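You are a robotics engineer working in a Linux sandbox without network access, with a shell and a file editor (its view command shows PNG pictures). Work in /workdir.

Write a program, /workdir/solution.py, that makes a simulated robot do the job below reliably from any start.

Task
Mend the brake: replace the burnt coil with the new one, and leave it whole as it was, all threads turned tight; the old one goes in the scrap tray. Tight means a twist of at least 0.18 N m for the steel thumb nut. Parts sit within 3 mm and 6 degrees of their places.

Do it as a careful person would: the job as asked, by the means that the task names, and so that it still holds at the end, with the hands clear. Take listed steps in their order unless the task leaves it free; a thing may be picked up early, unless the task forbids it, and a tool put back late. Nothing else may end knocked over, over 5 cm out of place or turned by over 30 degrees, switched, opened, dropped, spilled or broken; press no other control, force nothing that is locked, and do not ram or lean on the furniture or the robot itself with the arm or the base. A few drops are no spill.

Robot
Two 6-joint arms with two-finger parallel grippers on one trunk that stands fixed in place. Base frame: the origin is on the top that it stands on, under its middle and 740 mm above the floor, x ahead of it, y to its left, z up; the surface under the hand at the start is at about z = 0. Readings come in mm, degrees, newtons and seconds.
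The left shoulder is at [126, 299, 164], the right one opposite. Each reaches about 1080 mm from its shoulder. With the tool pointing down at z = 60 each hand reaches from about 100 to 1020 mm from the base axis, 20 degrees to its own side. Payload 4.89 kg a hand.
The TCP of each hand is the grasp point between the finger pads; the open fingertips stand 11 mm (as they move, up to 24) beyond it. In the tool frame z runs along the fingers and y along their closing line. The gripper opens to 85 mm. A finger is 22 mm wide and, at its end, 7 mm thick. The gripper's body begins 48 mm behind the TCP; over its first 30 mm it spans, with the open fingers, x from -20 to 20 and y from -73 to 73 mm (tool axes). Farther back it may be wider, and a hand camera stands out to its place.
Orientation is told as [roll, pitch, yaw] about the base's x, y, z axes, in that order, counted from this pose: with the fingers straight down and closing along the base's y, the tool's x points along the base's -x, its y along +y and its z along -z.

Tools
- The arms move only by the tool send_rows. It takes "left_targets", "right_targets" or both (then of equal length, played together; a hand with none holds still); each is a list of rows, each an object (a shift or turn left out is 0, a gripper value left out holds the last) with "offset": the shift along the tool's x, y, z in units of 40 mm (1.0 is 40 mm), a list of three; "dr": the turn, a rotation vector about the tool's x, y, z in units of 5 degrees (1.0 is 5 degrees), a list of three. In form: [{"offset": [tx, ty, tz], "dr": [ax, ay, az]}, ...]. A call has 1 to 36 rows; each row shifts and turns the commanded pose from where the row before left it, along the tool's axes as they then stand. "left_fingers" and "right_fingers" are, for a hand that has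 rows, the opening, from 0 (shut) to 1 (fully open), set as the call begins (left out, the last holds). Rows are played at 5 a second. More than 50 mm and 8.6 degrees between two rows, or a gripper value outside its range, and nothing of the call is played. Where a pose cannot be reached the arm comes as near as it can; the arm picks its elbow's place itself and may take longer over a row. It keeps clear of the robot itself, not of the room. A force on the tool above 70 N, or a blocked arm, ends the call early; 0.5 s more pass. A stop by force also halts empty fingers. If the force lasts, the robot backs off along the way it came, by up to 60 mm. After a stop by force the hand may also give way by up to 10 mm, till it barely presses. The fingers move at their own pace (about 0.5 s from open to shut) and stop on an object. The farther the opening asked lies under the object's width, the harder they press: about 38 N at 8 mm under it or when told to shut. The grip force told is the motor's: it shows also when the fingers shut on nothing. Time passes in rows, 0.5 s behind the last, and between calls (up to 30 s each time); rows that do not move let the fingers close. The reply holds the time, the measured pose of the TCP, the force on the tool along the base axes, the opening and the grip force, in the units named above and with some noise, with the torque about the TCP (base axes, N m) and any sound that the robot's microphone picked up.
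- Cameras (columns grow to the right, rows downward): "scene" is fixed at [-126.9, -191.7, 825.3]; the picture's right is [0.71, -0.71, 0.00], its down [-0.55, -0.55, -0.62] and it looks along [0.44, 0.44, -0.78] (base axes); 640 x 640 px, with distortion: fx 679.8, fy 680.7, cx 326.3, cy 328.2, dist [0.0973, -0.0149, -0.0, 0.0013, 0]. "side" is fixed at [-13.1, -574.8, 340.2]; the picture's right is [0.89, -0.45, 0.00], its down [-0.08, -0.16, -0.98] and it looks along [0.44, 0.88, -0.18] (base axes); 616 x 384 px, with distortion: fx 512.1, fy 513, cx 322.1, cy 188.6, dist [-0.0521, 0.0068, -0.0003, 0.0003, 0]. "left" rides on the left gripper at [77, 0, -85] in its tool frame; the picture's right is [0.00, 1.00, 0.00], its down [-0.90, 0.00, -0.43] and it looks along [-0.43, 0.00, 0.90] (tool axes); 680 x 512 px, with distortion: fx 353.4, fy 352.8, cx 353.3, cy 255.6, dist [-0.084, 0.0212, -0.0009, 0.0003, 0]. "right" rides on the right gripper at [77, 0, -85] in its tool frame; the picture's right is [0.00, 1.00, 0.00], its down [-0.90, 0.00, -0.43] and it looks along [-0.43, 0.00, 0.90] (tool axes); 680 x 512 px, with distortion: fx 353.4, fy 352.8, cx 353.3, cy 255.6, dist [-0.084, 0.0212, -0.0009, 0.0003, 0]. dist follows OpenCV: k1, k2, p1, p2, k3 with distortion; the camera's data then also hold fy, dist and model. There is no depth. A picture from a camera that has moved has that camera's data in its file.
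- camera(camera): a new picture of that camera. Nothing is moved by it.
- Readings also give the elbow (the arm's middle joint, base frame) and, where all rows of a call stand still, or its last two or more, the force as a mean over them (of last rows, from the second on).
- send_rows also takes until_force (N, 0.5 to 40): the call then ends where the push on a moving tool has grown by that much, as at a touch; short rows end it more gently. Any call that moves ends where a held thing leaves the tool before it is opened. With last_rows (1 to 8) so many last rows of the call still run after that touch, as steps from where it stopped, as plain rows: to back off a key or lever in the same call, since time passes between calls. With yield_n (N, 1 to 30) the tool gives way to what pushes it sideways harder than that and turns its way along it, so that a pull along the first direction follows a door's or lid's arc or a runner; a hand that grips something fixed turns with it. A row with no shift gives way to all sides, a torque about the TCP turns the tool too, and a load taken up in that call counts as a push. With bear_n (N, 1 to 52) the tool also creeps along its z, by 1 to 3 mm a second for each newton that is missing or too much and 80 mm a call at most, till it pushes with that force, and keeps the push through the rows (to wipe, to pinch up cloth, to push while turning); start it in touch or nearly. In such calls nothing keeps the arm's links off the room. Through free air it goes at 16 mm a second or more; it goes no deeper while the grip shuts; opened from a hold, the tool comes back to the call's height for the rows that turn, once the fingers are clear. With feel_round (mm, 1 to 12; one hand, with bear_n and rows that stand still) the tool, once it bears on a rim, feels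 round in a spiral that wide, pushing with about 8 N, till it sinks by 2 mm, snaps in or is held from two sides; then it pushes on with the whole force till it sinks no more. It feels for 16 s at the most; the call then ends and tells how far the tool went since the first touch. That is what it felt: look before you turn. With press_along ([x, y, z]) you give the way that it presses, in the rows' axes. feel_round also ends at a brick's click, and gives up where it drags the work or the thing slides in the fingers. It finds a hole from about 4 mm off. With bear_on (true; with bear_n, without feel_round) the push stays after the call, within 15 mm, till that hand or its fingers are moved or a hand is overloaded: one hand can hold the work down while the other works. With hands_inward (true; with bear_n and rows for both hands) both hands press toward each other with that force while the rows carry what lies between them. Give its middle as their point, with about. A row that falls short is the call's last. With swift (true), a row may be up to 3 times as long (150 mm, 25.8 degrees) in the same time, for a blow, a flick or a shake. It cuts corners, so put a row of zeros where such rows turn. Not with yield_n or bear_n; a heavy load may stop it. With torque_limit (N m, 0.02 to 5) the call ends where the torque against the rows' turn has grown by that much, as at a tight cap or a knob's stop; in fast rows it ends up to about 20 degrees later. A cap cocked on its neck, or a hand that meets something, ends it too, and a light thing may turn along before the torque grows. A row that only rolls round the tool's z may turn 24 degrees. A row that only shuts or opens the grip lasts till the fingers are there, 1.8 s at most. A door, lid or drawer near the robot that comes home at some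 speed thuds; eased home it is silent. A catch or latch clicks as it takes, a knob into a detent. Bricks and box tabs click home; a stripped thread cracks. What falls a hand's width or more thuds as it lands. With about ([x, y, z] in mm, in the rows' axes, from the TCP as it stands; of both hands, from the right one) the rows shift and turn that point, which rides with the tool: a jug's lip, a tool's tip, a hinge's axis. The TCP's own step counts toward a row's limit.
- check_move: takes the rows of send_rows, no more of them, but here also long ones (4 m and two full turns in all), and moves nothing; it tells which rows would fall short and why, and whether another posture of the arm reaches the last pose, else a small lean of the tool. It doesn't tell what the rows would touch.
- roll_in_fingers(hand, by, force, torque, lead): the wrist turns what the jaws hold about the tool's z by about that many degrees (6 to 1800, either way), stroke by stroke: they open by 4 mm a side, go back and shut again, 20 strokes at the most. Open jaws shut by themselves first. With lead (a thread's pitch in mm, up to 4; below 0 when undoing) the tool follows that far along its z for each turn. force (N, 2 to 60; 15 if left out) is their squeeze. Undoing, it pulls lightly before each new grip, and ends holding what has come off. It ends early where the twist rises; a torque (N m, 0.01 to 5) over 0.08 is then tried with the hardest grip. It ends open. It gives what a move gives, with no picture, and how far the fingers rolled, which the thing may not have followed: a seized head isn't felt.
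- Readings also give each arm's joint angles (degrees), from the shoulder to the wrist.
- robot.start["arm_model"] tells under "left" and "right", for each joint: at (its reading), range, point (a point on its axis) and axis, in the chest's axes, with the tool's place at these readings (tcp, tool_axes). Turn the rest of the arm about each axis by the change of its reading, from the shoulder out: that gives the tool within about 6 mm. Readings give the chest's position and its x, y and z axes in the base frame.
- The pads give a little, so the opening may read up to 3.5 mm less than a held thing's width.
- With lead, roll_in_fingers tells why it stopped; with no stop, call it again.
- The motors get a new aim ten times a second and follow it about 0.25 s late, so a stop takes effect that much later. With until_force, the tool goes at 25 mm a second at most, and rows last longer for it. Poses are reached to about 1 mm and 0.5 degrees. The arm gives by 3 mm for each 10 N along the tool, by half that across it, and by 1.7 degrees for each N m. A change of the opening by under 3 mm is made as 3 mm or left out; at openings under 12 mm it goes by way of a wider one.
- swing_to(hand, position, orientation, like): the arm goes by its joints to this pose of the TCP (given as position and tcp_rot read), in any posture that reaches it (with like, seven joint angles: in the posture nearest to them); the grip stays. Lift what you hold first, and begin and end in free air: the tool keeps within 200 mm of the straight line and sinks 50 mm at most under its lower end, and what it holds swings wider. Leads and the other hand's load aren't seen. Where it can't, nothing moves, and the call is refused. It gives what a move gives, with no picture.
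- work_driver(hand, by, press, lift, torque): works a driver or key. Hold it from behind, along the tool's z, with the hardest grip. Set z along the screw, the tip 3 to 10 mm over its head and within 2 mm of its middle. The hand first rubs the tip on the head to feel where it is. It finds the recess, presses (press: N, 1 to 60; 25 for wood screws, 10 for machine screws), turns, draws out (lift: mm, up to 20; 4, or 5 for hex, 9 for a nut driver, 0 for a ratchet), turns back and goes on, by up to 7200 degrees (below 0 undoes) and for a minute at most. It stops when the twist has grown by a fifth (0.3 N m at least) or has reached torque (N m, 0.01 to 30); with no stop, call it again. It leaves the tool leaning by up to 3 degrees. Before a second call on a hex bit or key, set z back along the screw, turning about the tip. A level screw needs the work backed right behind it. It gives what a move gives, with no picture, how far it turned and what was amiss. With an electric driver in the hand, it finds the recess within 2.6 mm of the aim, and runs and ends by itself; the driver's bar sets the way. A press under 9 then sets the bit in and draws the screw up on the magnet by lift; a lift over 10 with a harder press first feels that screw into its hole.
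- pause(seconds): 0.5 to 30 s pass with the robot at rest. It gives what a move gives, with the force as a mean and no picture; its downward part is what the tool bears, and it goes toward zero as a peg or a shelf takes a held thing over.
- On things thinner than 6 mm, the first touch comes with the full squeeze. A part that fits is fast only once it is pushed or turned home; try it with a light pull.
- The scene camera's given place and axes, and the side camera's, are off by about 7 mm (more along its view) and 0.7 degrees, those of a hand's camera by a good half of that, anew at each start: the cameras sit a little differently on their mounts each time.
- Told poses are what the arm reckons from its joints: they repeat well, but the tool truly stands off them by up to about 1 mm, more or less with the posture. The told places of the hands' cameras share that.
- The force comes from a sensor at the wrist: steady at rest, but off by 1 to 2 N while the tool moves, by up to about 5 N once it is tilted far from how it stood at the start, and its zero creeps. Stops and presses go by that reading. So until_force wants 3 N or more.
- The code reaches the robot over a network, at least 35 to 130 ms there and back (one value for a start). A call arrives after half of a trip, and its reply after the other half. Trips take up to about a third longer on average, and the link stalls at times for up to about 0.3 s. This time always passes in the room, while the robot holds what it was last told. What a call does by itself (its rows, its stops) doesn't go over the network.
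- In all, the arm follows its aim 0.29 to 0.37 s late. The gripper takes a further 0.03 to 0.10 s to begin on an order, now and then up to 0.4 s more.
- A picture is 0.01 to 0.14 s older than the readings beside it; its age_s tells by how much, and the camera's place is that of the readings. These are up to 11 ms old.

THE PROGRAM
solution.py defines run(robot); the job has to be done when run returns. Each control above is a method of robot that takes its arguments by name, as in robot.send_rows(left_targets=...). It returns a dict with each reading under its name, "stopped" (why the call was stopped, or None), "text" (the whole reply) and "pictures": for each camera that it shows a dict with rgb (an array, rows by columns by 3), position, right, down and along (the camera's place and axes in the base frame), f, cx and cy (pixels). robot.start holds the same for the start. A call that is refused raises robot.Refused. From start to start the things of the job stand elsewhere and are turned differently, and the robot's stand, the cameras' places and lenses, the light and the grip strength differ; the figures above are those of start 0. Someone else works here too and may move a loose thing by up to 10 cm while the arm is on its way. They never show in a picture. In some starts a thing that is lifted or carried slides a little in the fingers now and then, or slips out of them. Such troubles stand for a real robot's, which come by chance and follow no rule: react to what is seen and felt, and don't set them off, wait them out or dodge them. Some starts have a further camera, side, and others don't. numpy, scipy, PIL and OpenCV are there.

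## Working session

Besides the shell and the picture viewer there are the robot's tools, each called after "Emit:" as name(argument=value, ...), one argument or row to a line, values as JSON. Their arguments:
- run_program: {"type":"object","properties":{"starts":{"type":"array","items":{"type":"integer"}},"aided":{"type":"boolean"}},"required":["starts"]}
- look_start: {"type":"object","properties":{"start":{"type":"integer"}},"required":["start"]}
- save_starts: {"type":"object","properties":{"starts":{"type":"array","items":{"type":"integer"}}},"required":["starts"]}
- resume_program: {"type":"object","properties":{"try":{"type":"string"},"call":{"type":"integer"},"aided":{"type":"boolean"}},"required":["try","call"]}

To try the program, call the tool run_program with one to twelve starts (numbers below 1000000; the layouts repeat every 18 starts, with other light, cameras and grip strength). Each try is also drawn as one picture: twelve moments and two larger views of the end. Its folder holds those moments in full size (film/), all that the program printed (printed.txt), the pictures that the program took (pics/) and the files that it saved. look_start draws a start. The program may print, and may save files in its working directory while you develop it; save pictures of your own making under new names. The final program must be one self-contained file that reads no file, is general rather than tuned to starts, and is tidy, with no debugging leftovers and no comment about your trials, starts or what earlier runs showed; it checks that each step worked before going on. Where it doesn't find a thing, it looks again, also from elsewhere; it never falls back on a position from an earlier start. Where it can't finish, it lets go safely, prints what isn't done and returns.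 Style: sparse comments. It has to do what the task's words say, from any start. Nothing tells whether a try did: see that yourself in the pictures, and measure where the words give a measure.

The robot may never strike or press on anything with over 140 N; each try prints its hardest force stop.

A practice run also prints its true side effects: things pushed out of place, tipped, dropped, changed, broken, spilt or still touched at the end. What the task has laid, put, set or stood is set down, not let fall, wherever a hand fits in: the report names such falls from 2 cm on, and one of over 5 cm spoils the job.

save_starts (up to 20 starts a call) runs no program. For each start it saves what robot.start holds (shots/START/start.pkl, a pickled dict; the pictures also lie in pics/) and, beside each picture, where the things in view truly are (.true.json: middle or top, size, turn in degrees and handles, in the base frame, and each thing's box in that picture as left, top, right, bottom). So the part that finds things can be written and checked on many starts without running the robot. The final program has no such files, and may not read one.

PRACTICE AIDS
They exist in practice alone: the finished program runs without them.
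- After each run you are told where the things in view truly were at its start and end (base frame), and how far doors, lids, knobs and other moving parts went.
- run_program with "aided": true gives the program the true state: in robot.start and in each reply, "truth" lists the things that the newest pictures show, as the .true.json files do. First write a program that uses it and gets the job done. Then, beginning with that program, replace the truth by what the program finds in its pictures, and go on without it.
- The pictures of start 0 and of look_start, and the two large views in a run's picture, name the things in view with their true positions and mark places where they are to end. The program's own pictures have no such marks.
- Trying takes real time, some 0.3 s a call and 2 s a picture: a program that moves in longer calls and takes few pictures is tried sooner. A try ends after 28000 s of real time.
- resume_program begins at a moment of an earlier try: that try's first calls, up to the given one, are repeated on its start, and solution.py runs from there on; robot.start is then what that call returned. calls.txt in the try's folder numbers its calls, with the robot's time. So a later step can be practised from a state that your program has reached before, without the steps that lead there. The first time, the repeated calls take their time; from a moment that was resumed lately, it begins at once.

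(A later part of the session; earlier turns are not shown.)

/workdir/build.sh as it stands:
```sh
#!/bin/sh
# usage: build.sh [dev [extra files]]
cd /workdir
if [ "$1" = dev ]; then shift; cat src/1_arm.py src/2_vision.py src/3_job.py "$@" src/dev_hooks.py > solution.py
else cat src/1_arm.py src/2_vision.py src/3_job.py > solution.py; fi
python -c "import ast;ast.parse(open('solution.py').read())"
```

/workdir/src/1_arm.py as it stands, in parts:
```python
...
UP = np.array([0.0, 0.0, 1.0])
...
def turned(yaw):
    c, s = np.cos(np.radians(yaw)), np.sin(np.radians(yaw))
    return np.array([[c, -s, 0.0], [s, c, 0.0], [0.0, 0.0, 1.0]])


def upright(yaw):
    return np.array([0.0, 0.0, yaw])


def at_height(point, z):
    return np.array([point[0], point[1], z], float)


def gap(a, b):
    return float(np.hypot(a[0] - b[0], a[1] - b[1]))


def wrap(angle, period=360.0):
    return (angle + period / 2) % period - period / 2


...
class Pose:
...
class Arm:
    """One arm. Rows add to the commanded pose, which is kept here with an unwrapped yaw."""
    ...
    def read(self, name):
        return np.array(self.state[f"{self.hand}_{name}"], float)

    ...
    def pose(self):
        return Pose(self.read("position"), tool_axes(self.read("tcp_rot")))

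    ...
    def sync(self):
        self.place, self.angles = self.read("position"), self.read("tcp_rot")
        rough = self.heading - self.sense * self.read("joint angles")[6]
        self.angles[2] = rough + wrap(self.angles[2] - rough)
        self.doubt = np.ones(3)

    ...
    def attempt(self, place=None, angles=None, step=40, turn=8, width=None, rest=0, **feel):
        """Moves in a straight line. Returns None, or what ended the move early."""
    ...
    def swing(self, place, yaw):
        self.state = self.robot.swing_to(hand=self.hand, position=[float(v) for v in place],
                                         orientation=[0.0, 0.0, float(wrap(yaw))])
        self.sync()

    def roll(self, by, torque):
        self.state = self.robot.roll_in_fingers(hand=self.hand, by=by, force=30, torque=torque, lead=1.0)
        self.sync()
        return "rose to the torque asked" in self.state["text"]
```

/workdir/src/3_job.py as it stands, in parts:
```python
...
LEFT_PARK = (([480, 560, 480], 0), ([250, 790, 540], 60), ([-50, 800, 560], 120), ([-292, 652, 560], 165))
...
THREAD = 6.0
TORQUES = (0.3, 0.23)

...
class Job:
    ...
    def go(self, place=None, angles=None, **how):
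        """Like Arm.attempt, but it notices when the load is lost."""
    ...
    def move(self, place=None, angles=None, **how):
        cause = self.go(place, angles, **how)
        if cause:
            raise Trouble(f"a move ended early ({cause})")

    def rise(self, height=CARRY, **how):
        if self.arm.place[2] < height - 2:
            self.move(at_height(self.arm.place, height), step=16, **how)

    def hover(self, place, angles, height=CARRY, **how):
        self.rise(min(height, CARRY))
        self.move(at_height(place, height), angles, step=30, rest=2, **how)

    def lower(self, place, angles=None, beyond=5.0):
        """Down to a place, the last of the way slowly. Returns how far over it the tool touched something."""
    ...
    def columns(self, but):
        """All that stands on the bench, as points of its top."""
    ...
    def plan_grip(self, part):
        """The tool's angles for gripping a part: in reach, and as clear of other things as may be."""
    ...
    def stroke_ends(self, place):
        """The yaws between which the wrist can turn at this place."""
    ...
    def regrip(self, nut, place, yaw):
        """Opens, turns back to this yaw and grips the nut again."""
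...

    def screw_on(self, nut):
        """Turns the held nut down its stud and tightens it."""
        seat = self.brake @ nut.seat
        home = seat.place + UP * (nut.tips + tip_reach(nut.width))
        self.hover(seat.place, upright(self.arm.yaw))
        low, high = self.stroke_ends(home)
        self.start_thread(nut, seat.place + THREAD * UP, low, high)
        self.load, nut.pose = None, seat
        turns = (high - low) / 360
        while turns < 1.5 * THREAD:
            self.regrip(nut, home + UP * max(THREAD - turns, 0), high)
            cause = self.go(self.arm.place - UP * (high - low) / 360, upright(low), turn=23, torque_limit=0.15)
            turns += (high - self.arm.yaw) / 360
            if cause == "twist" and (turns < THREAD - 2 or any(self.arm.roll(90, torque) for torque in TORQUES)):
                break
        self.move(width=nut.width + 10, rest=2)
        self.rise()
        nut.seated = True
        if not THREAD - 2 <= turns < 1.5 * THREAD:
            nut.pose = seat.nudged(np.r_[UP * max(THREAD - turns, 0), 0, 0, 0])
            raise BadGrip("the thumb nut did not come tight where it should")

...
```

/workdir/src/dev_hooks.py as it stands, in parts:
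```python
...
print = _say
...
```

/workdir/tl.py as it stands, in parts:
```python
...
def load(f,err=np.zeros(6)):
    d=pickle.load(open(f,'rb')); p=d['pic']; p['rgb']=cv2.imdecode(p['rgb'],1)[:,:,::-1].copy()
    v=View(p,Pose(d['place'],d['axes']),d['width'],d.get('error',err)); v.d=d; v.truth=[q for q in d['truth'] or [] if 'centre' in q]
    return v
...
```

Emit:
run_program(
  starts=[200,201,202,203,204,205,206,207,208,209],
)

```text
start 200: the program ran to its end; ended at 887 s after 495 calls; force stops 0; side effects: none; picture: runs/026_start200/film.png
truly, at the start (base frame, mm): spool brake body middle [225.0, 50.0, 43.0], turned -90.0 degrees; new coil middle [94.0, 276.0, 15.0], turned 46.0 degrees; steel coil shell middle [225.0, 50.0, 37.0], turned -90.0 degrees; lined brake disc middle [225.0, 50.0, 60.0], turned -90.0 degrees; orange brake bridge middle [225.0, 50.0, 73.0], turned -90.0 degrees; steel thumb nut middle [225.0, 105.0, 86.0], turned -90.0 degrees; steel thumb nut middle [225.0, -5.0, 86.0], turned -90.0 degrees; scrap tray top [170.0, -148.0, 4.0], turned -80.0 degrees; leaflet middle [631.0, 43.0, 133.0], turned -96.0 degrees
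truly, at the end (base frame, mm): spool brake body middle [225.0, 50.0, 43.0], turned -90.0 degrees; new coil middle [226.0, 50.0, 35.0], turned 60.0 degrees; steel coil shell middle [226.0, 50.0, 37.0], turned -90.0 degrees; lined brake disc middle [225.0, 50.0, 60.0], turned -90.0 degrees; orange brake bridge middle [226.0, 49.0, 73.0], turned -90.0 degrees; steel thumb nut middle [225.0, 105.0, 86.0], turned 80.0 degrees; steel thumb nut middle [225.0, -5.0, 86.0], turned 47.0 degrees; burnt coil middle [172.0, -146.0, 19.0], turned -82.0 degrees; scrap tray top [170.0, -148.0, 4.0], turned -80.0 degrees; leaflet middle [631.0, 43.0, 133.0], turned -96.0 degrees; scrap tray middle [170.0, -148.0, 14.0], turned -80.0 degrees
the thumb nut slipped out of the fingers
The brake is mended.

start 201: the program ran to its end; ended at 781 s after 408 calls; force stops 0; side effects: none; picture: runs/026_start201/film.png
truly, at the start (base frame, mm): spool brake body middle [275.0, 100.0, 43.0], turned -90.0 degrees; new coil middle [304.0, 238.0, 15.0], turned 22.0 degrees; steel coil shell middle [275.0, 100.0, 37.0], turned -90.0 degrees; lined brake disc middle [275.0, 100.0, 60.0], turned -90.0 degrees; orange brake bridge middle [275.0, 100.0, 73.0], turned -90.0 degrees; steel thumb nut middle [275.0, 155.0, 86.0], turned -90.0 degrees; steel thumb nut middle [275.0, 45.0, 86.0], turned -90.0 degrees; scrap tray top [225.0, -79.0, 4.0], turned -68.0 degrees; leaflet middle [587.0, 145.0, 133.0], turned -108.0 degrees; scrap tray middle [225.0, -79.0, 14.0], turned -68.0 degrees
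truly, at the end (base frame, mm): spool brake body middle [275.0, 100.0, 43.0], turned -90.0 degrees; new coil middle [275.0, 100.0, 35.0], turned 7.0 degrees; steel coil shell middle [275.0, 101.0, 37.0], turned -90.0 degrees; lined brake disc middle [275.0, 100.0, 60.0], turned -90.0 degrees; orange brake bridge middle [275.0, 100.0, 73.0], turned -90.0 degrees; steel thumb nut middle [275.0, 155.0, 86.0], turned 21.0 degrees; steel thumb nut middle [275.0, 45.0, 86.0], turned 20.0 degrees; burnt coil middle [225.0, -79.0, 19.0], turned -70.0 degrees; scrap tray top [225.0, -79.0, 4.0], turned -68.0 degrees; leaflet middle [587.0, 145.0, 133.0], turned -108.0 degrees; scrap tray middle [225.0, -79.0, 14.0], turned -68.0 degrees
The brake is mended.

start 202: the program ran to its end; ended at 778 s after 425 calls; force stops 0; side effects: none; picture: runs/026_start202/film.png
truly, at the start (base frame, mm): spool brake body middle [225.0, 50.0, 43.0], turned -90.0 degrees; new coil middle [282.0, 264.0, 15.0], turned 91.0 degrees; steel coil shell middle [225.0, 50.0, 37.0], turned -90.0 degrees; lined brake disc middle [225.0, 50.0, 60.0], turned -90.0 degrees; orange brake bridge middle [225.0, 50.0, 73.0], turned -90.0 degrees; steel thumb nut middle [225.0, 105.0, 86.0], turned -90.0 degrees; steel thumb nut middle [225.0, -5.0, 86.0], turned -90.0 degrees; scrap tray top [163.0, -154.0, 4.0], turned -115.0 degrees; leaflet middle [536.0, 189.0, 133.0], turned -93.0 degrees
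truly, at the end (base frame, mm): spool brake body middle [225.0, 50.0, 43.0], turned -90.0 degrees; new coil middle [225.0, 50.0, 35.0], turned 75.0 degrees; steel coil shell middle [225.0, 51.0, 37.0], turned -90.0 degrees; lined brake disc middle [225.0, 50.0, 60.0], turned -90.0 degrees; orange brake bridge middle [225.0, 50.0, 73.0], turned -90.0 degrees; steel thumb nut middle [225.0, 105.0, 86.0], turned 80.0 degrees; steel thumb nut middle [225.0, -5.0, 86.0], turned 32.0 degrees; burnt coil middle [164.0, -153.0, 19.0], turned -69.0 degrees; scrap tray top [163.0, -154.0, 4.0], turned -115.0 degrees; leaflet middle [536.0, 189.0, 133.0], turned -93.0 degrees; scrap tray middle [163.0, -154.0, 14.0], turned -115.0 degrees
The brake is mended.

start 203: the program ran to its end; ended at 818 s after 413 calls; force stops 0; side effects: none; picture: runs/026_start203/film.png
truly, at the start (base frame, mm): spool brake body middle [275.0, 100.0, 43.0], turned -90.0 degrees; new coil middle [402.0, 171.0, 15.0], turned -56.0 degrees; steel coil shell middle [275.0, 100.0, 37.0], turned -90.0 degrees; lined brake disc middle [275.0, 100.0, 60.0], turned -90.0 degrees; orange brake bridge middle [275.0, 100.0, 73.0], turned -90.0 degrees; steel thumb nut middle [275.0, 155.0, 86.0], turned -90.0 degrees; steel thumb nut middle [275.0, 45.0, 86.0], turned -90.0 degrees; scrap tray top [271.0, -75.0, 4.0], turned -95.0 degrees; leaflet middle [630.0, 5.0, 133.0], turned -82.0 degrees; scrap tray middle [271.0, -75.0, 14.0], turned -95.0 degrees
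truly, at the end (base frame, mm): spool brake body middle [275.0, 100.0, 43.0], turned -90.0 degrees; new coil middle [275.0, 100.0, 35.0], turned -55.0 degrees; steel coil shell middle [276.0, 100.0, 37.0], turned -90.0 degrees; lined brake disc middle [275.0, 100.0, 60.0], turned -90.0 degrees; orange brake bridge middle [276.0, 101.0, 73.0], turned -90.0 degrees; steel thumb nut middle [275.0, 155.0, 86.0], turned 35.0 degrees; steel thumb nut middle [275.0, 45.0, 86.0], turned 63.0 degrees; burnt coil middle [273.0, -72.0, 19.0], turned -94.0 degrees; scrap tray top [271.0, -75.0, 4.0], turned -95.0 degrees; scrap tray middle [271.0, -75.0, 14.0], turned -95.0 degrees; leaflet middle [630.0, 5.0, 133.0], turned -82.0 degrees
The brake is mended.

start 204: the program ran to its end; ended at 788 s after 409 calls; force stops 0; side effects: none; picture: runs/026_start204/film.png
truly, at the start (base frame, mm): spool brake body middle [225.0, 150.0, 43.0], turned -90.0 degrees; new coil middle [213.0, 296.0, 15.0], turned 19.0 degrees; steel coil shell middle [225.0, 150.0, 37.0], turned -90.0 degrees; lined brake disc middle [225.0, 150.0, 60.0], turned -90.0 degrees; orange brake bridge middle [225.0, 150.0, 73.0], turned -90.0 degrees; steel thumb nut middle [225.0, 205.0, 86.0], turned -90.0 degrees; steel thumb nut middle [225.0, 95.0, 86.0], turned -90.0 degrees; scrap tray top [323.0, -54.0, 4.0], turned -59.0 degrees; leaflet middle [592.0, 201.0, 133.0], turned -107.0 degrees; scrap tray middle [323.0, -54.0, 14.0], turned -59.0 degrees
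truly, at the end (base frame, mm): spool brake body middle [225.0, 150.0, 43.0], turned -90.0 degrees; new coil middle [225.0, 149.0, 35.0], turned 35.0 degrees; steel coil shell middle [225.0, 149.0, 37.0], turned -90.0 degrees; lined brake disc middle [225.0, 150.0, 60.0], turned -90.0 degrees; orange brake bridge middle [225.0, 150.0, 73.0], turned -89.0 degrees; steel thumb nut middle [225.0, 205.0, 86.0], turned 84.0 degrees; steel thumb nut middle [225.0, 95.0, 86.0], turned 38.0 degrees; burnt coil middle [325.0, -53.0, 19.0], turned -103.0 degrees; scrap tray top [323.0, -54.0, 4.0], turned -59.0 degrees; leaflet middle [592.0, 201.0, 133.0], turned -107.0 degrees; scrap tray middle [323.0, -54.0, 14.0], turned -59.0 degrees
The brake is mended.

start 205: the program ran to its end; ended at 801 s after 411 calls; force stops 0; side effects: none; picture: runs/026_start205/film.png
truly, at the start (base frame, mm): spool brake body middle [275.0, 200.0, 43.0], turned -90.0 degrees; new coil middle [175.0, 289.0, 15.0], turned 66.0 degrees; steel coil shell middle [275.0, 200.0, 37.0], turned -90.0 degrees; lined brake disc middle [275.0, 200.0, 60.0], turned -90.0 degrees; orange brake bridge middle [275.0, 200.0, 73.0], turned -90.0 degrees; steel thumb nut middle [275.0, 255.0, 86.0], turned -90.0 degrees; steel thumb nut middle [275.0, 145.0, 86.0], turned -90.0 degrees; scrap tray top [345.0, -68.0, 4.0], turned -101.0 degrees; scrap tray middle [345.0, -68.0, 14.0], turned -101.0 degrees; leaflet middle [652.0, 102.0, 133.0], turned -73.0 degrees
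truly, at the end (base frame, mm): spool brake body middle [275.0, 200.0, 43.0], turned -90.0 degrees; new coil middle [275.0, 200.0, 35.0], turned 15.0 degrees; steel coil shell middle [275.0, 201.0, 37.0], turned -90.0 degrees; lined brake disc middle [275.0, 200.0, 60.0], turned -90.0 degrees; orange brake bridge middle [275.0, 200.0, 73.0], turned -90.0 degrees; steel thumb nut middle [275.0, 255.0, 86.0], turned 81.0 degrees; steel thumb nut middle [275.0, 145.0, 86.0], turned 37.0 degrees; burnt coil middle [345.0, -69.0, 19.0], turned -102.0 degrees; scrap tray top [345.0, -68.0, 4.0], turned -101.0 degrees; leaflet middle [652.0, 102.0, 133.0], turned -73.0 degrees; scrap tray middle [345.0, -68.0, 14.0], turned -101.0 degrees
The brake is mended.

start 206: the program ran to its end; ended at 779 s after 420 calls; force stops 0; side effects: none; picture: runs/026_start206/film.png
truly, at the start (base frame, mm): spool brake body middle [225.0, 200.0, 43.0], turned -90.0 degrees; new coil middle [387.0, 266.0, 15.0], turned 48.0 degrees; steel coil shell middle [225.0, 200.0, 37.0], turned -90.0 degrees; lined brake disc middle [225.0, 200.0, 60.0], turned -90.0 degrees; orange brake bridge middle [225.0, 200.0, 73.0], turned -90.0 degrees; steel thumb nut middle [225.0, 255.0, 86.0], turned -90.0 degrees; steel thumb nut middle [225.0, 145.0, 86.0], turned -90.0 degrees; scrap tray top [185.0, -7.0, 4.0], turned -64.0 degrees; scrap tray middle [185.0, -7.0, 14.0], turned -64.0 degrees; leaflet middle [553.0, 317.0, 133.0], turned -93.0 degrees
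truly, at the end (base frame, mm): spool brake body middle [225.0, 200.0, 43.0], turned -90.0 degrees; new coil middle [225.0, 200.0, 35.0], turned 63.0 degrees; steel coil shell middle [225.0, 200.0, 37.0], turned -96.0 degrees; lined brake disc middle [225.0, 200.0, 60.0], turned -90.0 degrees; orange brake bridge middle [225.0, 200.0, 73.0], turned -90.0 degrees; steel thumb nut middle [225.0, 255.0, 86.0], turned 86.0 degrees; steel thumb nut middle [225.0, 145.0, 86.0], turned 42.0 degrees; burnt coil middle [185.0, -9.0, 19.0], turned -112.0 degrees; scrap tray top [185.0, -7.0, 4.0], turned -64.0 degrees; leaflet middle [553.0, 317.0, 133.0], turned -93.0 degrees; scrap tray middle [185.0, -7.0, 14.0], turned -64.0 degrees
The brake is mended.

start 207: the program ran to its end; ended at 774 s after 409 calls; force stops 0; side effects: none; picture: runs/026_start207/film.png
truly, at the start (base frame, mm): spool brake body middle [225.0, 150.0, 43.0], turned -90.0 degrees; new coil middle [235.0, 308.0, 15.0], turned 45.0 degrees; steel coil shell middle [225.0, 150.0, 37.0], turned -90.0 degrees; lined brake disc middle [225.0, 150.0, 60.0], turned -90.0 degrees; orange brake bridge middle [225.0, 150.0, 73.0], turned -90.0 degrees; steel thumb nut middle [225.0, 205.0, 86.0], turned -90.0 degrees; steel thumb nut middle [225.0, 95.0, 86.0], turned -90.0 degrees; scrap tray top [174.0, -90.0, 4.0], turned -88.0 degrees; leaflet middle [514.0, 36.0, 133.0], turned -81.0 degrees; scrap tray middle [174.0, -90.0, 14.0], turned -88.0 degrees
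truly, at the end (base frame, mm): spool brake body middle [225.0, 150.0, 43.0], turned -90.0 degrees; new coil middle [225.0, 150.0, 35.0], turned 65.0 degrees; steel coil shell middle [226.0, 149.0, 37.0], turned -90.0 degrees; lined brake disc middle [225.0, 150.0, 60.0], turned -90.0 degrees; orange brake bridge middle [225.0, 150.0, 73.0], turned -90.0 degrees; steel thumb nut middle [225.0, 205.0, 86.0], turned 25.0 degrees; steel thumb nut middle [225.0, 95.0, 86.0], turned 39.0 degrees; burnt coil middle [176.0, -91.0, 19.0], turned -90.0 degrees; scrap tray top [174.0, -90.0, 4.0], turned -88.0 degrees; leaflet middle [514.0, 36.0, 133.0], turned -81.0 degrees; scrap tray middle [174.0, -90.0, 14.0], turned -88.0 degrees
The brake is mended.

start 208: the program ran to its end; ended at 806 s after 416 calls; force stops 0; side effects: none; picture: runs/026_start208/film.png
truly, at the start (base frame, mm): spool brake body middle [175.0, 100.0, 43.0], turned -90.0 degrees; new coil middle [299.0, 179.0, 15.0], turned -12.0 degrees; steel coil shell middle [175.0, 100.0, 37.0], turned -90.0 degrees; lined brake disc middle [175.0, 100.0, 60.0], turned -90.0 degrees; orange brake bridge middle [175.0, 100.0, 73.0], turned -90.0 degrees; steel thumb nut middle [175.0, 155.0, 86.0], turned -90.0 degrees; steel thumb nut middle [175.0, 45.0, 86.0], turned -90.0 degrees; scrap tray top [257.0, -72.0, 4.0], turned -53.0 degrees; leaflet middle [570.0, -16.0, 133.0], turned -82.0 degrees; scrap tray middle [257.0, -72.0, 14.0], turned -53.0 degrees
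truly, at the end (base frame, mm): spool brake body middle [175.0, 100.0, 43.0], turned -90.0 degrees; new coil middle [176.0, 100.0, 35.0], turned 3.0 degrees; steel coil shell middle [176.0, 100.0, 37.0], turned -91.0 degrees; lined brake disc middle [175.0, 100.0, 60.0], turned -90.0 degrees; orange brake bridge middle [176.0, 100.0, 73.0], turned -90.0 degrees; steel thumb nut middle [175.0, 155.0, 86.0], turned 57.0 degrees; steel thumb nut middle [175.0, 45.0, 86.0], turned 41.0 degrees; burnt coil middle [261.0, -71.0, 19.0], turned -99.0 degrees; scrap tray top [257.0, -72.0, 4.0], turned -53.0 degrees; scrap tray middle [257.0, -72.0, 14.0], turned -53.0 degrees; leaflet middle [570.0, -16.0, 133.0], turned -82.0 degrees
The brake is mended.

start 209: the program ran to its end; ended at 789 s after 419 calls; force stops 0; side effects: none; picture: runs/026_start209/film.png
truly, at the start (base frame, mm): spool brake body middle [225.0, 50.0, 43.0], turned -90.0 degrees; new coil middle [315.0, 104.0, 15.0], turned 54.0 degrees; steel coil shell middle [225.0, 50.0, 37.0], turned -90.0 degrees; lined brake disc middle [225.0, 50.0, 60.0], turned -90.0 degrees; orange brake bridge middle [225.0, 50.0, 73.0], turned -90.0 degrees; steel thumb nut middle [225.0, 105.0, 86.0], turned -90.0 degrees; steel thumb nut middle [225.0, -5.0, 86.0], turned -90.0 degrees; scrap tray top [149.0, -193.0, 4.0], turned -62.0 degrees; leaflet middle [562.0, -13.0, 133.0], turned -99.0 degrees
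truly, at the end (base frame, mm): spool brake body middle [225.0, 50.0, 43.0], turned -90.0 degrees; new coil middle [225.0, 49.0, 35.0], turned -19.0 degrees; steel coil shell middle [225.0, 49.0, 37.0], turned -90.0 degrees; lined brake disc middle [225.0, 50.0, 60.0], turned -90.0 degrees; orange brake bridge middle [225.0, 50.0, 73.0], turned -90.0 degrees; steel thumb nut middle [225.0, 105.0, 86.0], turned 52.0 degrees; steel thumb nut middle [225.0, -5.0, 86.0], turned 34.0 degrees; burnt coil middle [148.0, -194.0, 19.0], turned -18.0 degrees; scrap tray top [149.0, -193.0, 4.0], turned -62.0 degrees; scrap tray middle [149.0, -193.0, 14.0], turned -62.0 degrees; leaflet middle [562.0, -13.0, 133.0], turned -99.0 degrees
The brake is mended.
```

```bash
cd /workdir; ls runs/026_start200; for d in runs/026_start*; do echo "$d: $(grep -c roll_in_fingers $d/calls.txt) rolls; $(cat $d/printed.txt | tr '\n' '|' | cut -c1-200)"; done; grep roll_in_fingers runs/026_start200/calls.txt | cut -c1-400; head -3 runs/026_start200/calls.txt | cut -c1-300
```

```text
calls.txt
film
film.png
pics
printed.txt
solution.py
runs/026_start200: 2 rolls; the thumb nut slipped out of the fingers|The brake is mended.|
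runs/026_start201: 2 rolls; The brake is mended.|
runs/026_start202: 2 rolls; The brake is mended.|
runs/026_start203: 2 rolls; The brake is mended.|
runs/026_start204: 2 rolls; The brake is mended.|
runs/026_start205: 2 rolls; The brake is mended.|
runs/026_start206: 2 rolls; The brake is mended.|
runs/026_start207: 2 rolls; The brake is mended.|
runs/026_start208: 2 rolls; The brake is mended.|
runs/026_start209: 2 rolls; The brake is mended.|
422 741.8 s roll_in_fingers
471 860.8 s roll_in_fingers
1 1.1 s send_rows
2 2.4 s swing_to
3 4.3 s swing_to
```

View /workdir/runs/026_start200/film.png

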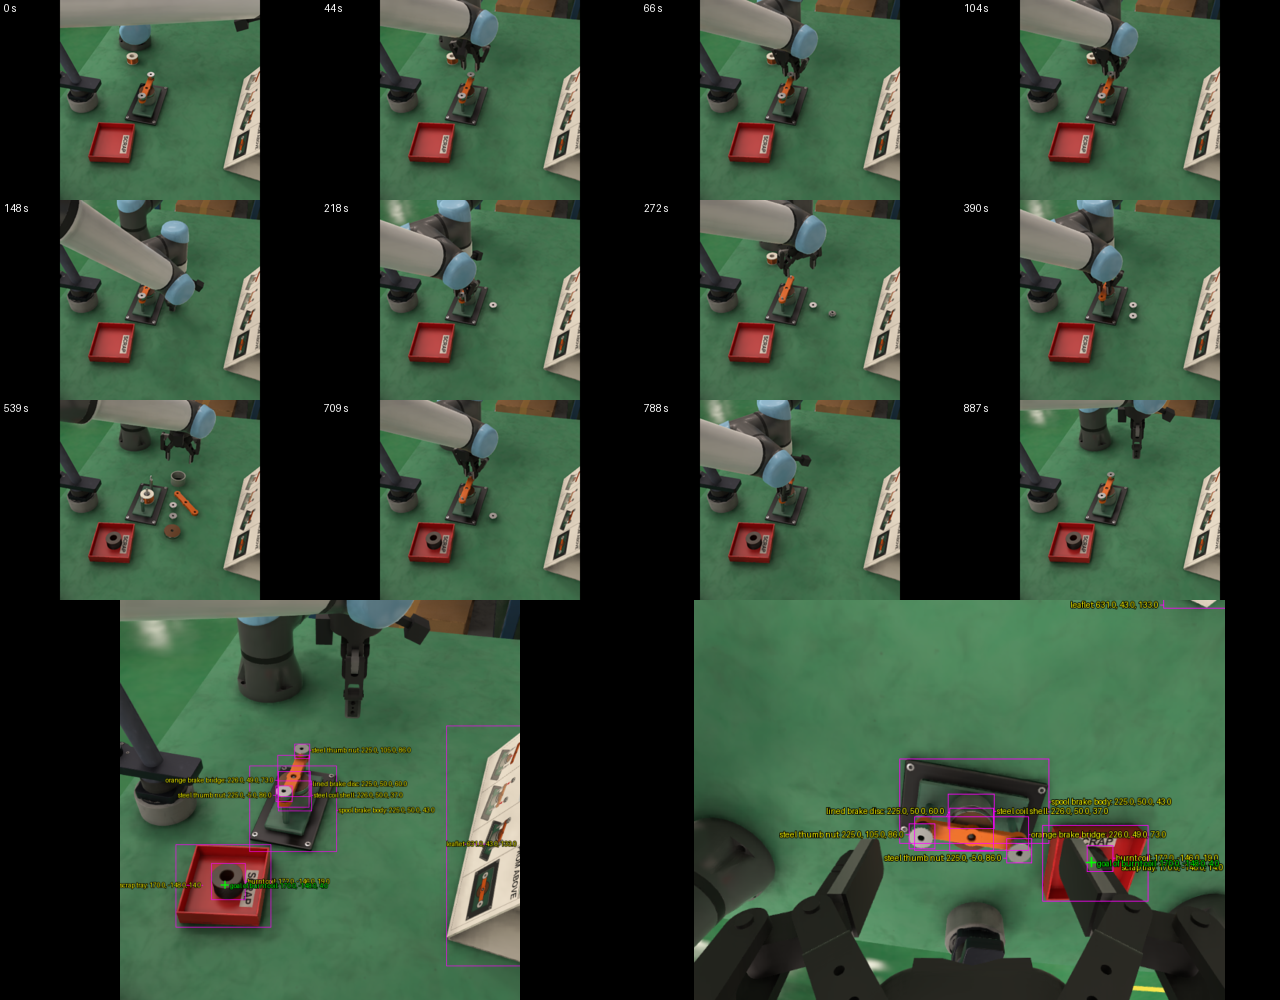

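```bash
cd /workdir && cp solution.py final_v1.py && tail -2 runs/026_start201/calls.txt && cat > src/x_tight.py <<'E'


def run(robot):
    import pickle
    start = pickle.load(open('/workdir/shots/3/start.pkl', 'rb'))
    arm = Arm.__new__(Arm); arm.robot, arm.hand = robot, 'right'
    arm.sense = np.sign(start['arm_model']['right']['axis'][0][2])
    arm.state = robot.pause(seconds=0.5); arm.sync()
    def yaw_of(y):
        t = robot.camera(camera='right')['truth']
        q = min((q for q in t if 'thumb' in q['name'] and 'centre' in q), key=lambda q: abs(q['centre'][1] - y))
        return {k: v for k, v in q.items() if k in ('turn', 'yaw', 'turned')} or q
    for y in (155, 45):
        arm.attempt([275, y, 138], upright(90), width=36, rest=2)
        arm.attempt([275, y, 104.2], step=5, rest=2)
        print(y, 'before', yaw_of(y))
        for torque in (0.18, 0.22, 0.26, 0.30):
            ok = arm.roll(30, torque)
            print('  torque', torque, ok, yaw_of(y))
        arm.attempt(width=36, rest=2)
        arm.attempt(at_height(arm.place, 138), step=8)
E
cat src/1_arm.py src/x_tight.py > solution.py
```

```text
407 779.0 s send_rows
408 781.1 s send_rows
```

Emit:
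resume_program(
  try="026_start201",
  call=408,
  aided=true,
)

```text
start 201: the program ran to its end; ended at 900 s after 27 calls; force stops 0; side effects: none; picture: runs/027_start201/film.png
truly, at the start (base frame, mm): spool brake body middle [275.0, 100.0, 43.0], turned -90.0 degrees; new coil middle [304.0, 238.0, 15.0], turned 22.0 degrees; steel coil shell middle [275.0, 100.0, 37.0], turned -90.0 degrees; lined brake disc middle [275.0, 100.0, 60.0], turned -90.0 degrees; orange brake bridge middle [275.0, 100.0, 73.0], turned -90.0 degrees; steel thumb nut middle [275.0, 155.0, 86.0], turned -90.0 degrees; steel thumb nut middle [275.0, 45.0, 86.0], turned -90.0 degrees; scrap tray top [225.0, -79.0, 4.0], turned -68.0 degrees; leaflet middle [587.0, 145.0, 133.0], turned -108.0 degrees; scrap tray middle [225.0, -79.0, 14.0], turned -68.0 degrees
truly, at the end (base frame, mm): spool brake body middle [275.0, 100.0, 43.0], turned -90.0 degrees; new coil middle [275.0, 100.0, 35.0], turned 7.0 degrees; steel coil shell middle [275.0, 101.0, 37.0], turned -90.0 degrees; lined brake disc middle [275.0, 100.0, 60.0], turned -90.0 degrees; orange brake bridge middle [275.0, 100.0, 73.0], turned -90.0 degrees; steel thumb nut middle [275.0, 155.0, 86.0], turned 9.0 degrees; steel thumb nut middle [275.0, 45.0, 86.0], turned 16.0 degrees; burnt coil middle [225.0, -79.0, 19.0], turned -70.0 degrees; scrap tray top [225.0, -79.0, 4.0], turned -68.0 degrees; scrap tray middle [225.0, -79.0, 14.0], turned -68.0 degrees; leaflet middle [587.0, 145.0, 133.0], turned -108.0 degrees
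155 before {'yaw': 21.0}
  torque 0.18 True {'yaw': 12.0}
  torque 0.22 True {'yaw': 10.0}
  torque 0.26 True {'yaw': 9.0}
  torque 0.3 True {'yaw': 9.0}
45 before {'yaw': 20.0}
  torque 0.18 True {'yaw': 17.0}
  torque 0.22 True {'yaw': 16.0}
  torque 0.26 False {'yaw': 16.0}
  torque 0.3 True {'yaw': 16.0}
```

```bash
cd /workdir && cat > src/x_tight.py <<'E'


def run(robot):
    import pickle
    start = pickle.load(open('/workdir/shots/3/start.pkl', 'rb'))
    arm = Arm.__new__(Arm); arm.robot, arm.hand = robot, 'right'
    arm.sense = np.sign(start['arm_model']['right']['axis'][0][2])
    arm.state = robot.pause(seconds=0.5); arm.sync()
    def yaw_of(y):
        t = robot.camera(camera='right')['truth']
        return min((q for q in t if 'thumb' in q['name'] and 'centre' in q), key=lambda q: abs(q['centre'][1] - y))['yaw']
    for y in (155, 45):
        arm.attempt([275, y, 138], upright(90), width=36, rest=2)
        arm.attempt([275, y, 104.2], step=5, rest=2)
        out = [f'{y}: before {yaw_of(y)}']
        for torque in (0.1, 0.14, 0.18, 0.22, 0.26, 0.30, 0.34):
            arm.attempt([275, y, 104.2], upright(90), width=36, rest=2)
            arm.attempt(width=0, rest=3)
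            t0 = arm.read('torque')[2]
            cause = arm.attempt(angles=upright(90 - 17.5), turn=0.5, torque_limit=torque)
            out.append(f'{torque}: {cause} hand {arm.read("tcp_rot")[2] - 90:.1f} Tz {t0:.2f}>{arm.read("torque")[2]:.2f} nut {yaw_of(y)}')
            arm.attempt(width=36, rest=2)
        print('\n  '.join(out))
        arm.attempt(at_height(arm.place, 138), step=8)
E
cat src/1_arm.py src/x_tight.py > solution.py
```

```text
(no output)
```

Emit:
resume_program(
  try="026_start201",
  call=408,
  aided=true,
)

```text
start 201: the program ran to its end; ended at 904 s after 79 calls; force stops 0; side effects: none; picture: runs/028_start201/film.png
truly, at the start (base frame, mm): spool brake body middle [275.0, 100.0, 43.0], turned -90.0 degrees; new coil middle [304.0, 238.0, 15.0], turned 22.0 degrees; steel coil shell middle [275.0, 100.0, 37.0], turned -90.0 degrees; lined brake disc middle [275.0, 100.0, 60.0], turned -90.0 degrees; orange brake bridge middle [275.0, 100.0, 73.0], turned -90.0 degrees; steel thumb nut middle [275.0, 155.0, 86.0], turned -90.0 degrees; steel thumb nut middle [275.0, 45.0, 86.0], turned -90.0 degrees; scrap tray top [225.0, -79.0, 4.0], turned -68.0 degrees; leaflet middle [587.0, 145.0, 133.0], turned -108.0 degrees; scrap tray middle [225.0, -79.0, 14.0], turned -68.0 degrees
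truly, at the end (base frame, mm): spool brake body middle [275.0, 100.0, 43.0], turned -90.0 degrees; steel coil shell middle [275.0, 101.0, 37.0], turned -90.0 degrees; lined brake disc middle [275.0, 100.0, 60.0], turned -90.0 degrees; orange brake bridge middle [275.0, 100.0, 73.0], turned -90.0 degrees; steel thumb nut middle [275.0, 155.0, 86.0], turned 14.0 degrees; steel thumb nut middle [275.0, 45.0, 86.0], turned 17.0 degrees; burnt coil middle [225.0, -79.0, 19.0], turned -70.0 degrees; scrap tray top [225.0, -79.0, 4.0], turned -68.0 degrees; scrap tray middle [225.0, -79.0, 14.0], turned -68.0 degrees; leaflet middle [587.0, 145.0, 133.0], turned -108.0 degrees
155: before 21.0
  0.1: twist hand 0.0 Tz 0.00>0.02 nut 21.0
  0.14: twist hand -0.2 Tz 0.03>-0.05 nut 20.0
  0.18: twist hand -4.2 Tz 0.14>-0.05 nut 16.0
  0.22: twist hand -0.5 Tz 0.03>0.08 nut 16.0
  0.26: twist hand -0.9 Tz 0.02>-0.04 nut 16.0
  0.3: twist hand -2.2 Tz 0.04>-0.13 nut 15.0
  0.34: twist hand -4.0 Tz 0.00>0.08 nut 14.0
45: before 20.0
  0.1: twist hand 0.2 Tz 0.04>-0.04 nut 20.0
  0.14: twist hand 0.1 Tz 0.16>-0.06 nut 19.0
  0.18: twist hand 0.3 Tz 0.15>0.00 nut 19.0
  0.22: twist hand -0.1 Tz 0.18>0.10 nut 19.0
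  0.26: twist hand -0.1 Tz 0.12>0.06 nut 19.0
  0.3: None hand -16.9 Tz 0.02>0.16 nut 18.0
  0.34: twist hand -3.0 Tz 0.06>-0.04 nut 17.0
```

```bash
cd /workdir; cat > src/x_tight.py <<'E'


def run(robot):
    job = Job(robot); arm = job.arm
    nuts = [q['centre'] for q in robot.start['truth'] if 'thumb' in q['name'] and 'centre' in q]
    job.move(at_height(arm.place, 360))
    left = Arm(robot, "left")
    for place, yaw in LEFT_PARK:
        with suppress(robot.Refused):
            left.swing(place, yaw)
    def past(c):
        t = robot.camera(camera='right')['truth']
        return int(wrap(-90 - min((q for q in t if 'thumb' in q['name'] and 'centre' in q), key=lambda q: gap(q['centre'], c))['yaw']))
    nut = job.nuts[0]
    for c in nuts:
        home = at_height(c, 104.1)
        job.hover(home, upright(90), width=36)
        job.lower(home, beyond=0)
        low, high = job.stroke_ends(home)
        out = []
        for back in (90, 150, 210):
            job.regrip(nut, home, low)
            job.go(arm.place + UP * back / 360, upright(low + back), turn=23)
            job.regrip(nut, home + UP * back / 360, high)
            grip = float(arm.read('grip_force'))
            cause = job.go(arm.place - UP * (high - low) / 360, upright(low), turn=23, torque_limit=0.15)
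            row = [f'{cause} {past(c)}']
            for _ in range(3):
                ok = arm.roll(90, 0.3); row.append(f'{"R" if ok else "r"}{past(c)}')
            job.regrip(nut, home, arm.heading + 20)
            job.go(angles=upright(arm.yaw - 40), turn=4); row.append(f'S{past(c)}')
            out.append(' '.join(row))
        print(f'{grip:.0f}N', ' | '.join(out))
        job.go(width=36, rest=2); job.rise()
E
cat src/1_arm.py src/2_vision.py src/3_job.py src/x_tight.py > solution.py
```

```text
(no output)
```

Emit:
run_program(
  starts=[3,4,7,8,12],
  aided=true,
)

```text
start 3: the program ran to its end; ended at 387 s after 141 calls; force stops 0; side effects: none; picture: runs/029_start3/film.png
truly, at the start (base frame, mm): spool brake body middle [275.0, 100.0, 43.0], turned -90.0 degrees; new coil middle [304.0, 238.0, 15.0], turned 22.0 degrees; steel coil shell middle [275.0, 100.0, 37.0], turned -90.0 degrees; lined brake disc middle [275.0, 100.0, 60.0], turned -90.0 degrees; orange brake bridge middle [275.0, 100.0, 73.0], turned -90.0 degrees; steel thumb nut middle [275.0, 155.0, 86.0], turned -90.0 degrees; steel thumb nut middle [275.0, 45.0, 86.0], turned -90.0 degrees; scrap tray top [225.0, -79.0, 4.0], turned -68.0 degrees; leaflet middle [587.0, 145.0, 133.0], turned -108.0 degrees
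truly, at the end (base frame, mm): spool brake body middle [275.0, 100.0, 43.0], turned -90.0 degrees; new coil middle [304.0, 238.0, 15.0], turned 22.0 degrees; steel coil shell middle [275.0, 100.0, 37.0], turned -90.0 degrees; lined brake disc middle [275.0, 100.0, 60.0], turned -90.0 degrees; orange brake bridge middle [275.0, 100.0, 73.0], turned -90.0 degrees; steel thumb nut middle [275.0, 155.0, 86.0], turned -108.0 degrees; steel thumb nut middle [275.0, 45.0, 86.0], turned -108.0 degrees; scrap tray top [225.0, -79.0, 4.0], turned -68.0 degrees; scrap tray middle [225.0, -79.0, 14.0], turned -68.0 degrees; leaflet middle [587.0, 145.0, 133.0], turned -108.0 degrees
32N twist 18 R18 R18 R18 S18 | twist 13 R16 R17 R18 S18 | twist 11 R17 R17 R17 S18
32N twist -7 R14 R17 R17 S17 | twist 14 R16 R17 R17 S18 | twist 11 R17 r18 R18 S18

start 4: the program ran to its end; ended at 398 s after 141 calls; force stops 0; side effects: none; picture: runs/029_start4/film.png
truly, at the start (base frame, mm): spool brake body middle [225.0, 50.0, 43.0], turned -90.0 degrees; new coil middle [282.0, 265.0, 15.0], turned 91.0 degrees; steel coil shell middle [225.0, 50.0, 37.0], turned -90.0 degrees; lined brake disc middle [225.0, 50.0, 60.0], turned -90.0 degrees; orange brake bridge middle [225.0, 50.0, 73.0], turned -90.0 degrees; steel thumb nut middle [225.0, 105.0, 86.0], turned -90.0 degrees; steel thumb nut middle [225.0, -5.0, 86.0], turned -90.0 degrees; scrap tray top [163.0, -154.0, 4.0], turned -115.0 degrees; leaflet middle [536.0, 189.0, 133.0], turned -93.0 degrees
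truly, at the end (base frame, mm): spool brake body middle [225.0, 50.0, 43.0], turned -90.0 degrees; new coil middle [282.0, 265.0, 15.0], turned 91.0 degrees; steel coil shell middle [225.0, 50.0, 37.0], turned -90.0 degrees; lined brake disc middle [225.0, 50.0, 60.0], turned -90.0 degrees; orange brake bridge middle [225.0, 50.0, 73.0], turned -90.0 degrees; steel thumb nut middle [225.0, 105.0, 86.0], turned -107.0 degrees; steel thumb nut middle [225.0, -5.0, 86.0], turned -108.0 degrees; scrap tray top [163.0, -154.0, 4.0], turned -115.0 degrees; scrap tray middle [163.0, -154.0, 14.0], turned -115.0 degrees; leaflet middle [536.0, 189.0, 133.0], turned -93.0 degrees
32N twist 15 R17 R17 R17 S17 | twist 13 R16 R16 r17 S18 | twist 15 R17 R17 R17 S17
32N twist -4 R15 R17 R17 S18 | twist 11 R16 R17 r18 S18 | twist 16 R17 R17 R17 S18

start 7: the program ran to its end; ended at 394 s after 141 calls; force stops 0; side effects: none; picture: runs/029_start7/film.png
truly, at the start (base frame, mm): spool brake body middle [275.0, 200.0, 43.0], turned -90.0 degrees; new coil middle [175.0, 289.0, 15.0], turned 66.0 degrees; steel coil shell middle [275.0, 200.0, 37.0], turned -90.0 degrees; lined brake disc middle [275.0, 200.0, 60.0], turned -90.0 degrees; orange brake bridge middle [275.0, 200.0, 73.0], turned -90.0 degrees; steel thumb nut middle [275.0, 255.0, 86.0], turned -90.0 degrees; steel thumb nut middle [275.0, 145.0, 86.0], turned -90.0 degrees; scrap tray top [345.0, -68.0, 4.0], turned -101.0 degrees; leaflet middle [652.0, 102.0, 133.0], turned -73.0 degrees; scrap tray middle [345.0, -68.0, 14.0], turned -101.0 degrees
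truly, at the end (base frame, mm): spool brake body middle [275.0, 200.0, 43.0], turned -90.0 degrees; new coil middle [175.0, 289.0, 15.0], turned 66.0 degrees; steel coil shell middle [275.0, 200.0, 37.0], turned -90.0 degrees; lined brake disc middle [275.0, 200.0, 60.0], turned -90.0 degrees; orange brake bridge middle [275.0, 200.0, 73.0], turned -90.0 degrees; steel thumb nut middle [275.0, 255.0, 86.0], turned -112.0 degrees; steel thumb nut middle [275.0, 145.0, 86.0], turned -112.0 degrees; scrap tray top [345.0, -68.0, 4.0], turned -101.0 degrees; scrap tray middle [345.0, -68.0, 14.0], turned -101.0 degrees; leaflet middle [652.0, 102.0, 133.0], turned -73.0 degrees
41N twist 10 R16 R20 R21 S22 | twist 11 R15 R18 R21 S22 | twist 9 R16 R20 R21 S22
40N twist 20 R21 R22 R22 S22 | twist 5 R15 R19 R21 S22 | twist 12 R13 R21 R22 S22

start 8: the program ran to its end; ended at 409 s after 141 calls; force stops 0; side effects: none; picture: runs/029_start8/film.png
truly, at the start (base frame, mm): spool brake body middle [225.0, 200.0, 43.0], turned -90.0 degrees; new coil middle [387.0, 266.0, 15.0], turned 48.0 degrees; steel coil shell middle [225.0, 200.0, 37.0], turned -90.0 degrees; lined brake disc middle [225.0, 200.0, 60.0], turned -90.0 degrees; orange brake bridge middle [225.0, 200.0, 73.0], turned -90.0 degrees; steel thumb nut middle [225.0, 255.0, 86.0], turned -90.0 degrees; steel thumb nut middle [225.0, 145.0, 86.0], turned -90.0 degrees; scrap tray top [185.0, -7.0, 4.0], turned -64.0 degrees; leaflet middle [554.0, 317.0, 133.0], turned -93.0 degrees; scrap tray middle [185.0, -7.0, 14.0], turned -64.0 degrees
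truly, at the end (base frame, mm): spool brake body middle [225.0, 200.0, 43.0], turned -90.0 degrees; new coil middle [387.0, 266.0, 15.0], turned 48.0 degrees; steel coil shell middle [225.0, 200.0, 37.0], turned -90.0 degrees; lined brake disc middle [225.0, 200.0, 60.0], turned -90.0 degrees; orange brake bridge middle [225.0, 200.0, 73.0], turned -90.0 degrees; steel thumb nut middle [225.0, 255.0, 86.0], turned -107.0 degrees; steel thumb nut middle [225.0, 145.0, 86.0], turned -108.0 degrees; scrap tray top [185.0, -7.0, 4.0], turned -64.0 degrees; scrap tray middle [185.0, -7.0, 14.0], turned -64.0 degrees; leaflet middle [554.0, 317.0, 133.0], turned -93.0 degrees
32N twist 9 R16 R17 R17 S17 | twist 12 R16 R17 R17 S17 | twist 11 R16 R17 R17 S17
31N twist 12 R17 R17 R17 S18 | twist 16 R17 R17 r18 S18 | twist 13 R17 R17 r18 S18

start 12: the program ran to its end; ended at 377 s after 141 calls; force stops 0; side effects: none; picture: runs/029_start12/film.png
truly, at the start (base frame, mm): spool brake body middle [225.0, 150.0, 43.0], turned -90.0 degrees; new coil middle [293.0, 265.0, 15.0], turned -77.0 degrees; steel coil shell middle [225.0, 150.0, 37.0], turned -90.0 degrees; lined brake disc middle [225.0, 150.0, 60.0], turned -90.0 degrees; orange brake bridge middle [225.0, 150.0, 73.0], turned -90.0 degrees; steel thumb nut middle [225.0, 205.0, 86.0], turned -90.0 degrees; steel thumb nut middle [225.0, 95.0, 86.0], turned -90.0 degrees; scrap tray top [345.0, -58.0, 4.0], turned -90.0 degrees; leaflet middle [614.0, 47.0, 133.0], turned -82.0 degrees; scrap tray middle [345.0, -58.0, 14.0], turned -90.0 degrees
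truly, at the end (base frame, mm): spool brake body middle [225.0, 150.0, 43.0], turned -90.0 degrees; new coil middle [293.0, 265.0, 15.0], turned -77.0 degrees; steel coil shell middle [225.0, 150.0, 37.0], turned -90.0 degrees; lined brake disc middle [225.0, 150.0, 60.0], turned -90.0 degrees; orange brake bridge middle [225.0, 150.0, 73.0], turned -90.0 degrees; steel thumb nut middle [225.0, 205.0, 86.0], turned -110.0 degrees; steel thumb nut middle [225.0, 95.0, 86.0], turned -111.0 degrees; scrap tray top [345.0, -58.0, 4.0], turned -90.0 degrees; scrap tray middle [345.0, -58.0, 14.0], turned -90.0 degrees; leaflet middle [614.0, 47.0, 133.0], turned -82.0 degrees
38N twist 10 R15 R19 R20 S21 | twist 12 R17 R20 R20 S21 | twist 10 R16 R18 R20 S20
38N twist 15 R18 R21 R21 S21 | twist 12 R16 R19 R21 S21 | twist 14 R17 R19 R21 S21
```

```bash
cd /workdir && python - <<'E'
p='src/3_job.py'; s=open(p).read()
s=s.replace("TORQUES = (0.3, 0.23)","TORQUES = (0.3, 0.3, 0.3, 0.23)")
s=s.replace('''            if cause == "twist" and (turns < THREAD - 2 or any(self.arm.roll(90, torque) for torque in TORQUES)):
''','''            if cause == "twist" and (turns < THREAD - 2 or self.tighten()):
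''')
s=s.replace('''    def screw_on(self, nut):
''','''    def tighten(self):
        """Whether the nut comes tight. One reading of the twist may be too high, so it has to be reached again."""
        return sum(self.arm.roll(90, torque) for torque in TORQUES) > 1

    def screw_on(self, nut):
''')
open(p,'w').write(s)
E
cat > src/x_move.py <<'E'


_take, _scrap, _inspect = Job.take, Job.scrap, Job.inspect
_rng = np.random.default_rng()
def _shift():
    a = _rng.uniform(0, 2 * np.pi)
    return np.array([np.cos(a), np.sin(a), 0]) * _rng.uniform(60, 100)
def take(self, part):
    if not part.seated and not part.fallen and not getattr(part, 'moved', False):
        for _ in range(20):
            d = _shift(); old = part.pose
            part.pose = Pose(old.place + d, turned(old.yaw + _rng.uniform(-25, 25)))
            try:
                if part.pose.place[0] > 130 and np.linalg.norm(self.columns(part)[:, :2] - part.pose.place[:2], axis=1).min() > 25:
                    self.plan_grip(part); break
            except Trouble: pass
            part.pose = old
        part.moved = True
        print(f'  MOVED {part.name} {part.pose.place - old.place}')
    return _take(self, part)
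def scrap(self, part):
    if not getattr(self, 'moved', False):
        d = _shift(); d[0] = abs(d[0]); self.moved = True
        self.tray = Pose(self.tray.place + d, self.tray.axes); print(f'  MOVED tray {d}')
    return _scrap(self, part)
def inspect(self):
    _inspect(self)
    for nut in self.nuts:
        c = nut.pose.place; home = nut.grip(upright(0))
        def yaw():
            return min((q for q in self.robot.camera(camera='right')['truth'] if 'thumb' in q['name'] and 'centre' in q), key=lambda q: gap(q['centre'], c))['yaw']
        self.hover(home, upright(self.arm.heading + 20), width=36); self.lower(home, beyond=0); y0 = yaw()
        self.go(width=0, rest=3); grip = float(self.arm.read('grip_force'))
        self.go(angles=upright(self.arm.yaw - 40), turn=4)
        print(f'  SPARE {wrap(y0 - yaw()):.0f} deg at {grip:.0f} N')
        self.go(width=36, rest=2); self.rise()
Job.take, Job.scrap, Job.inspect = take, scrap, inspect
E
./build.sh dev src/x_move.py
```

```text
(no output)
```

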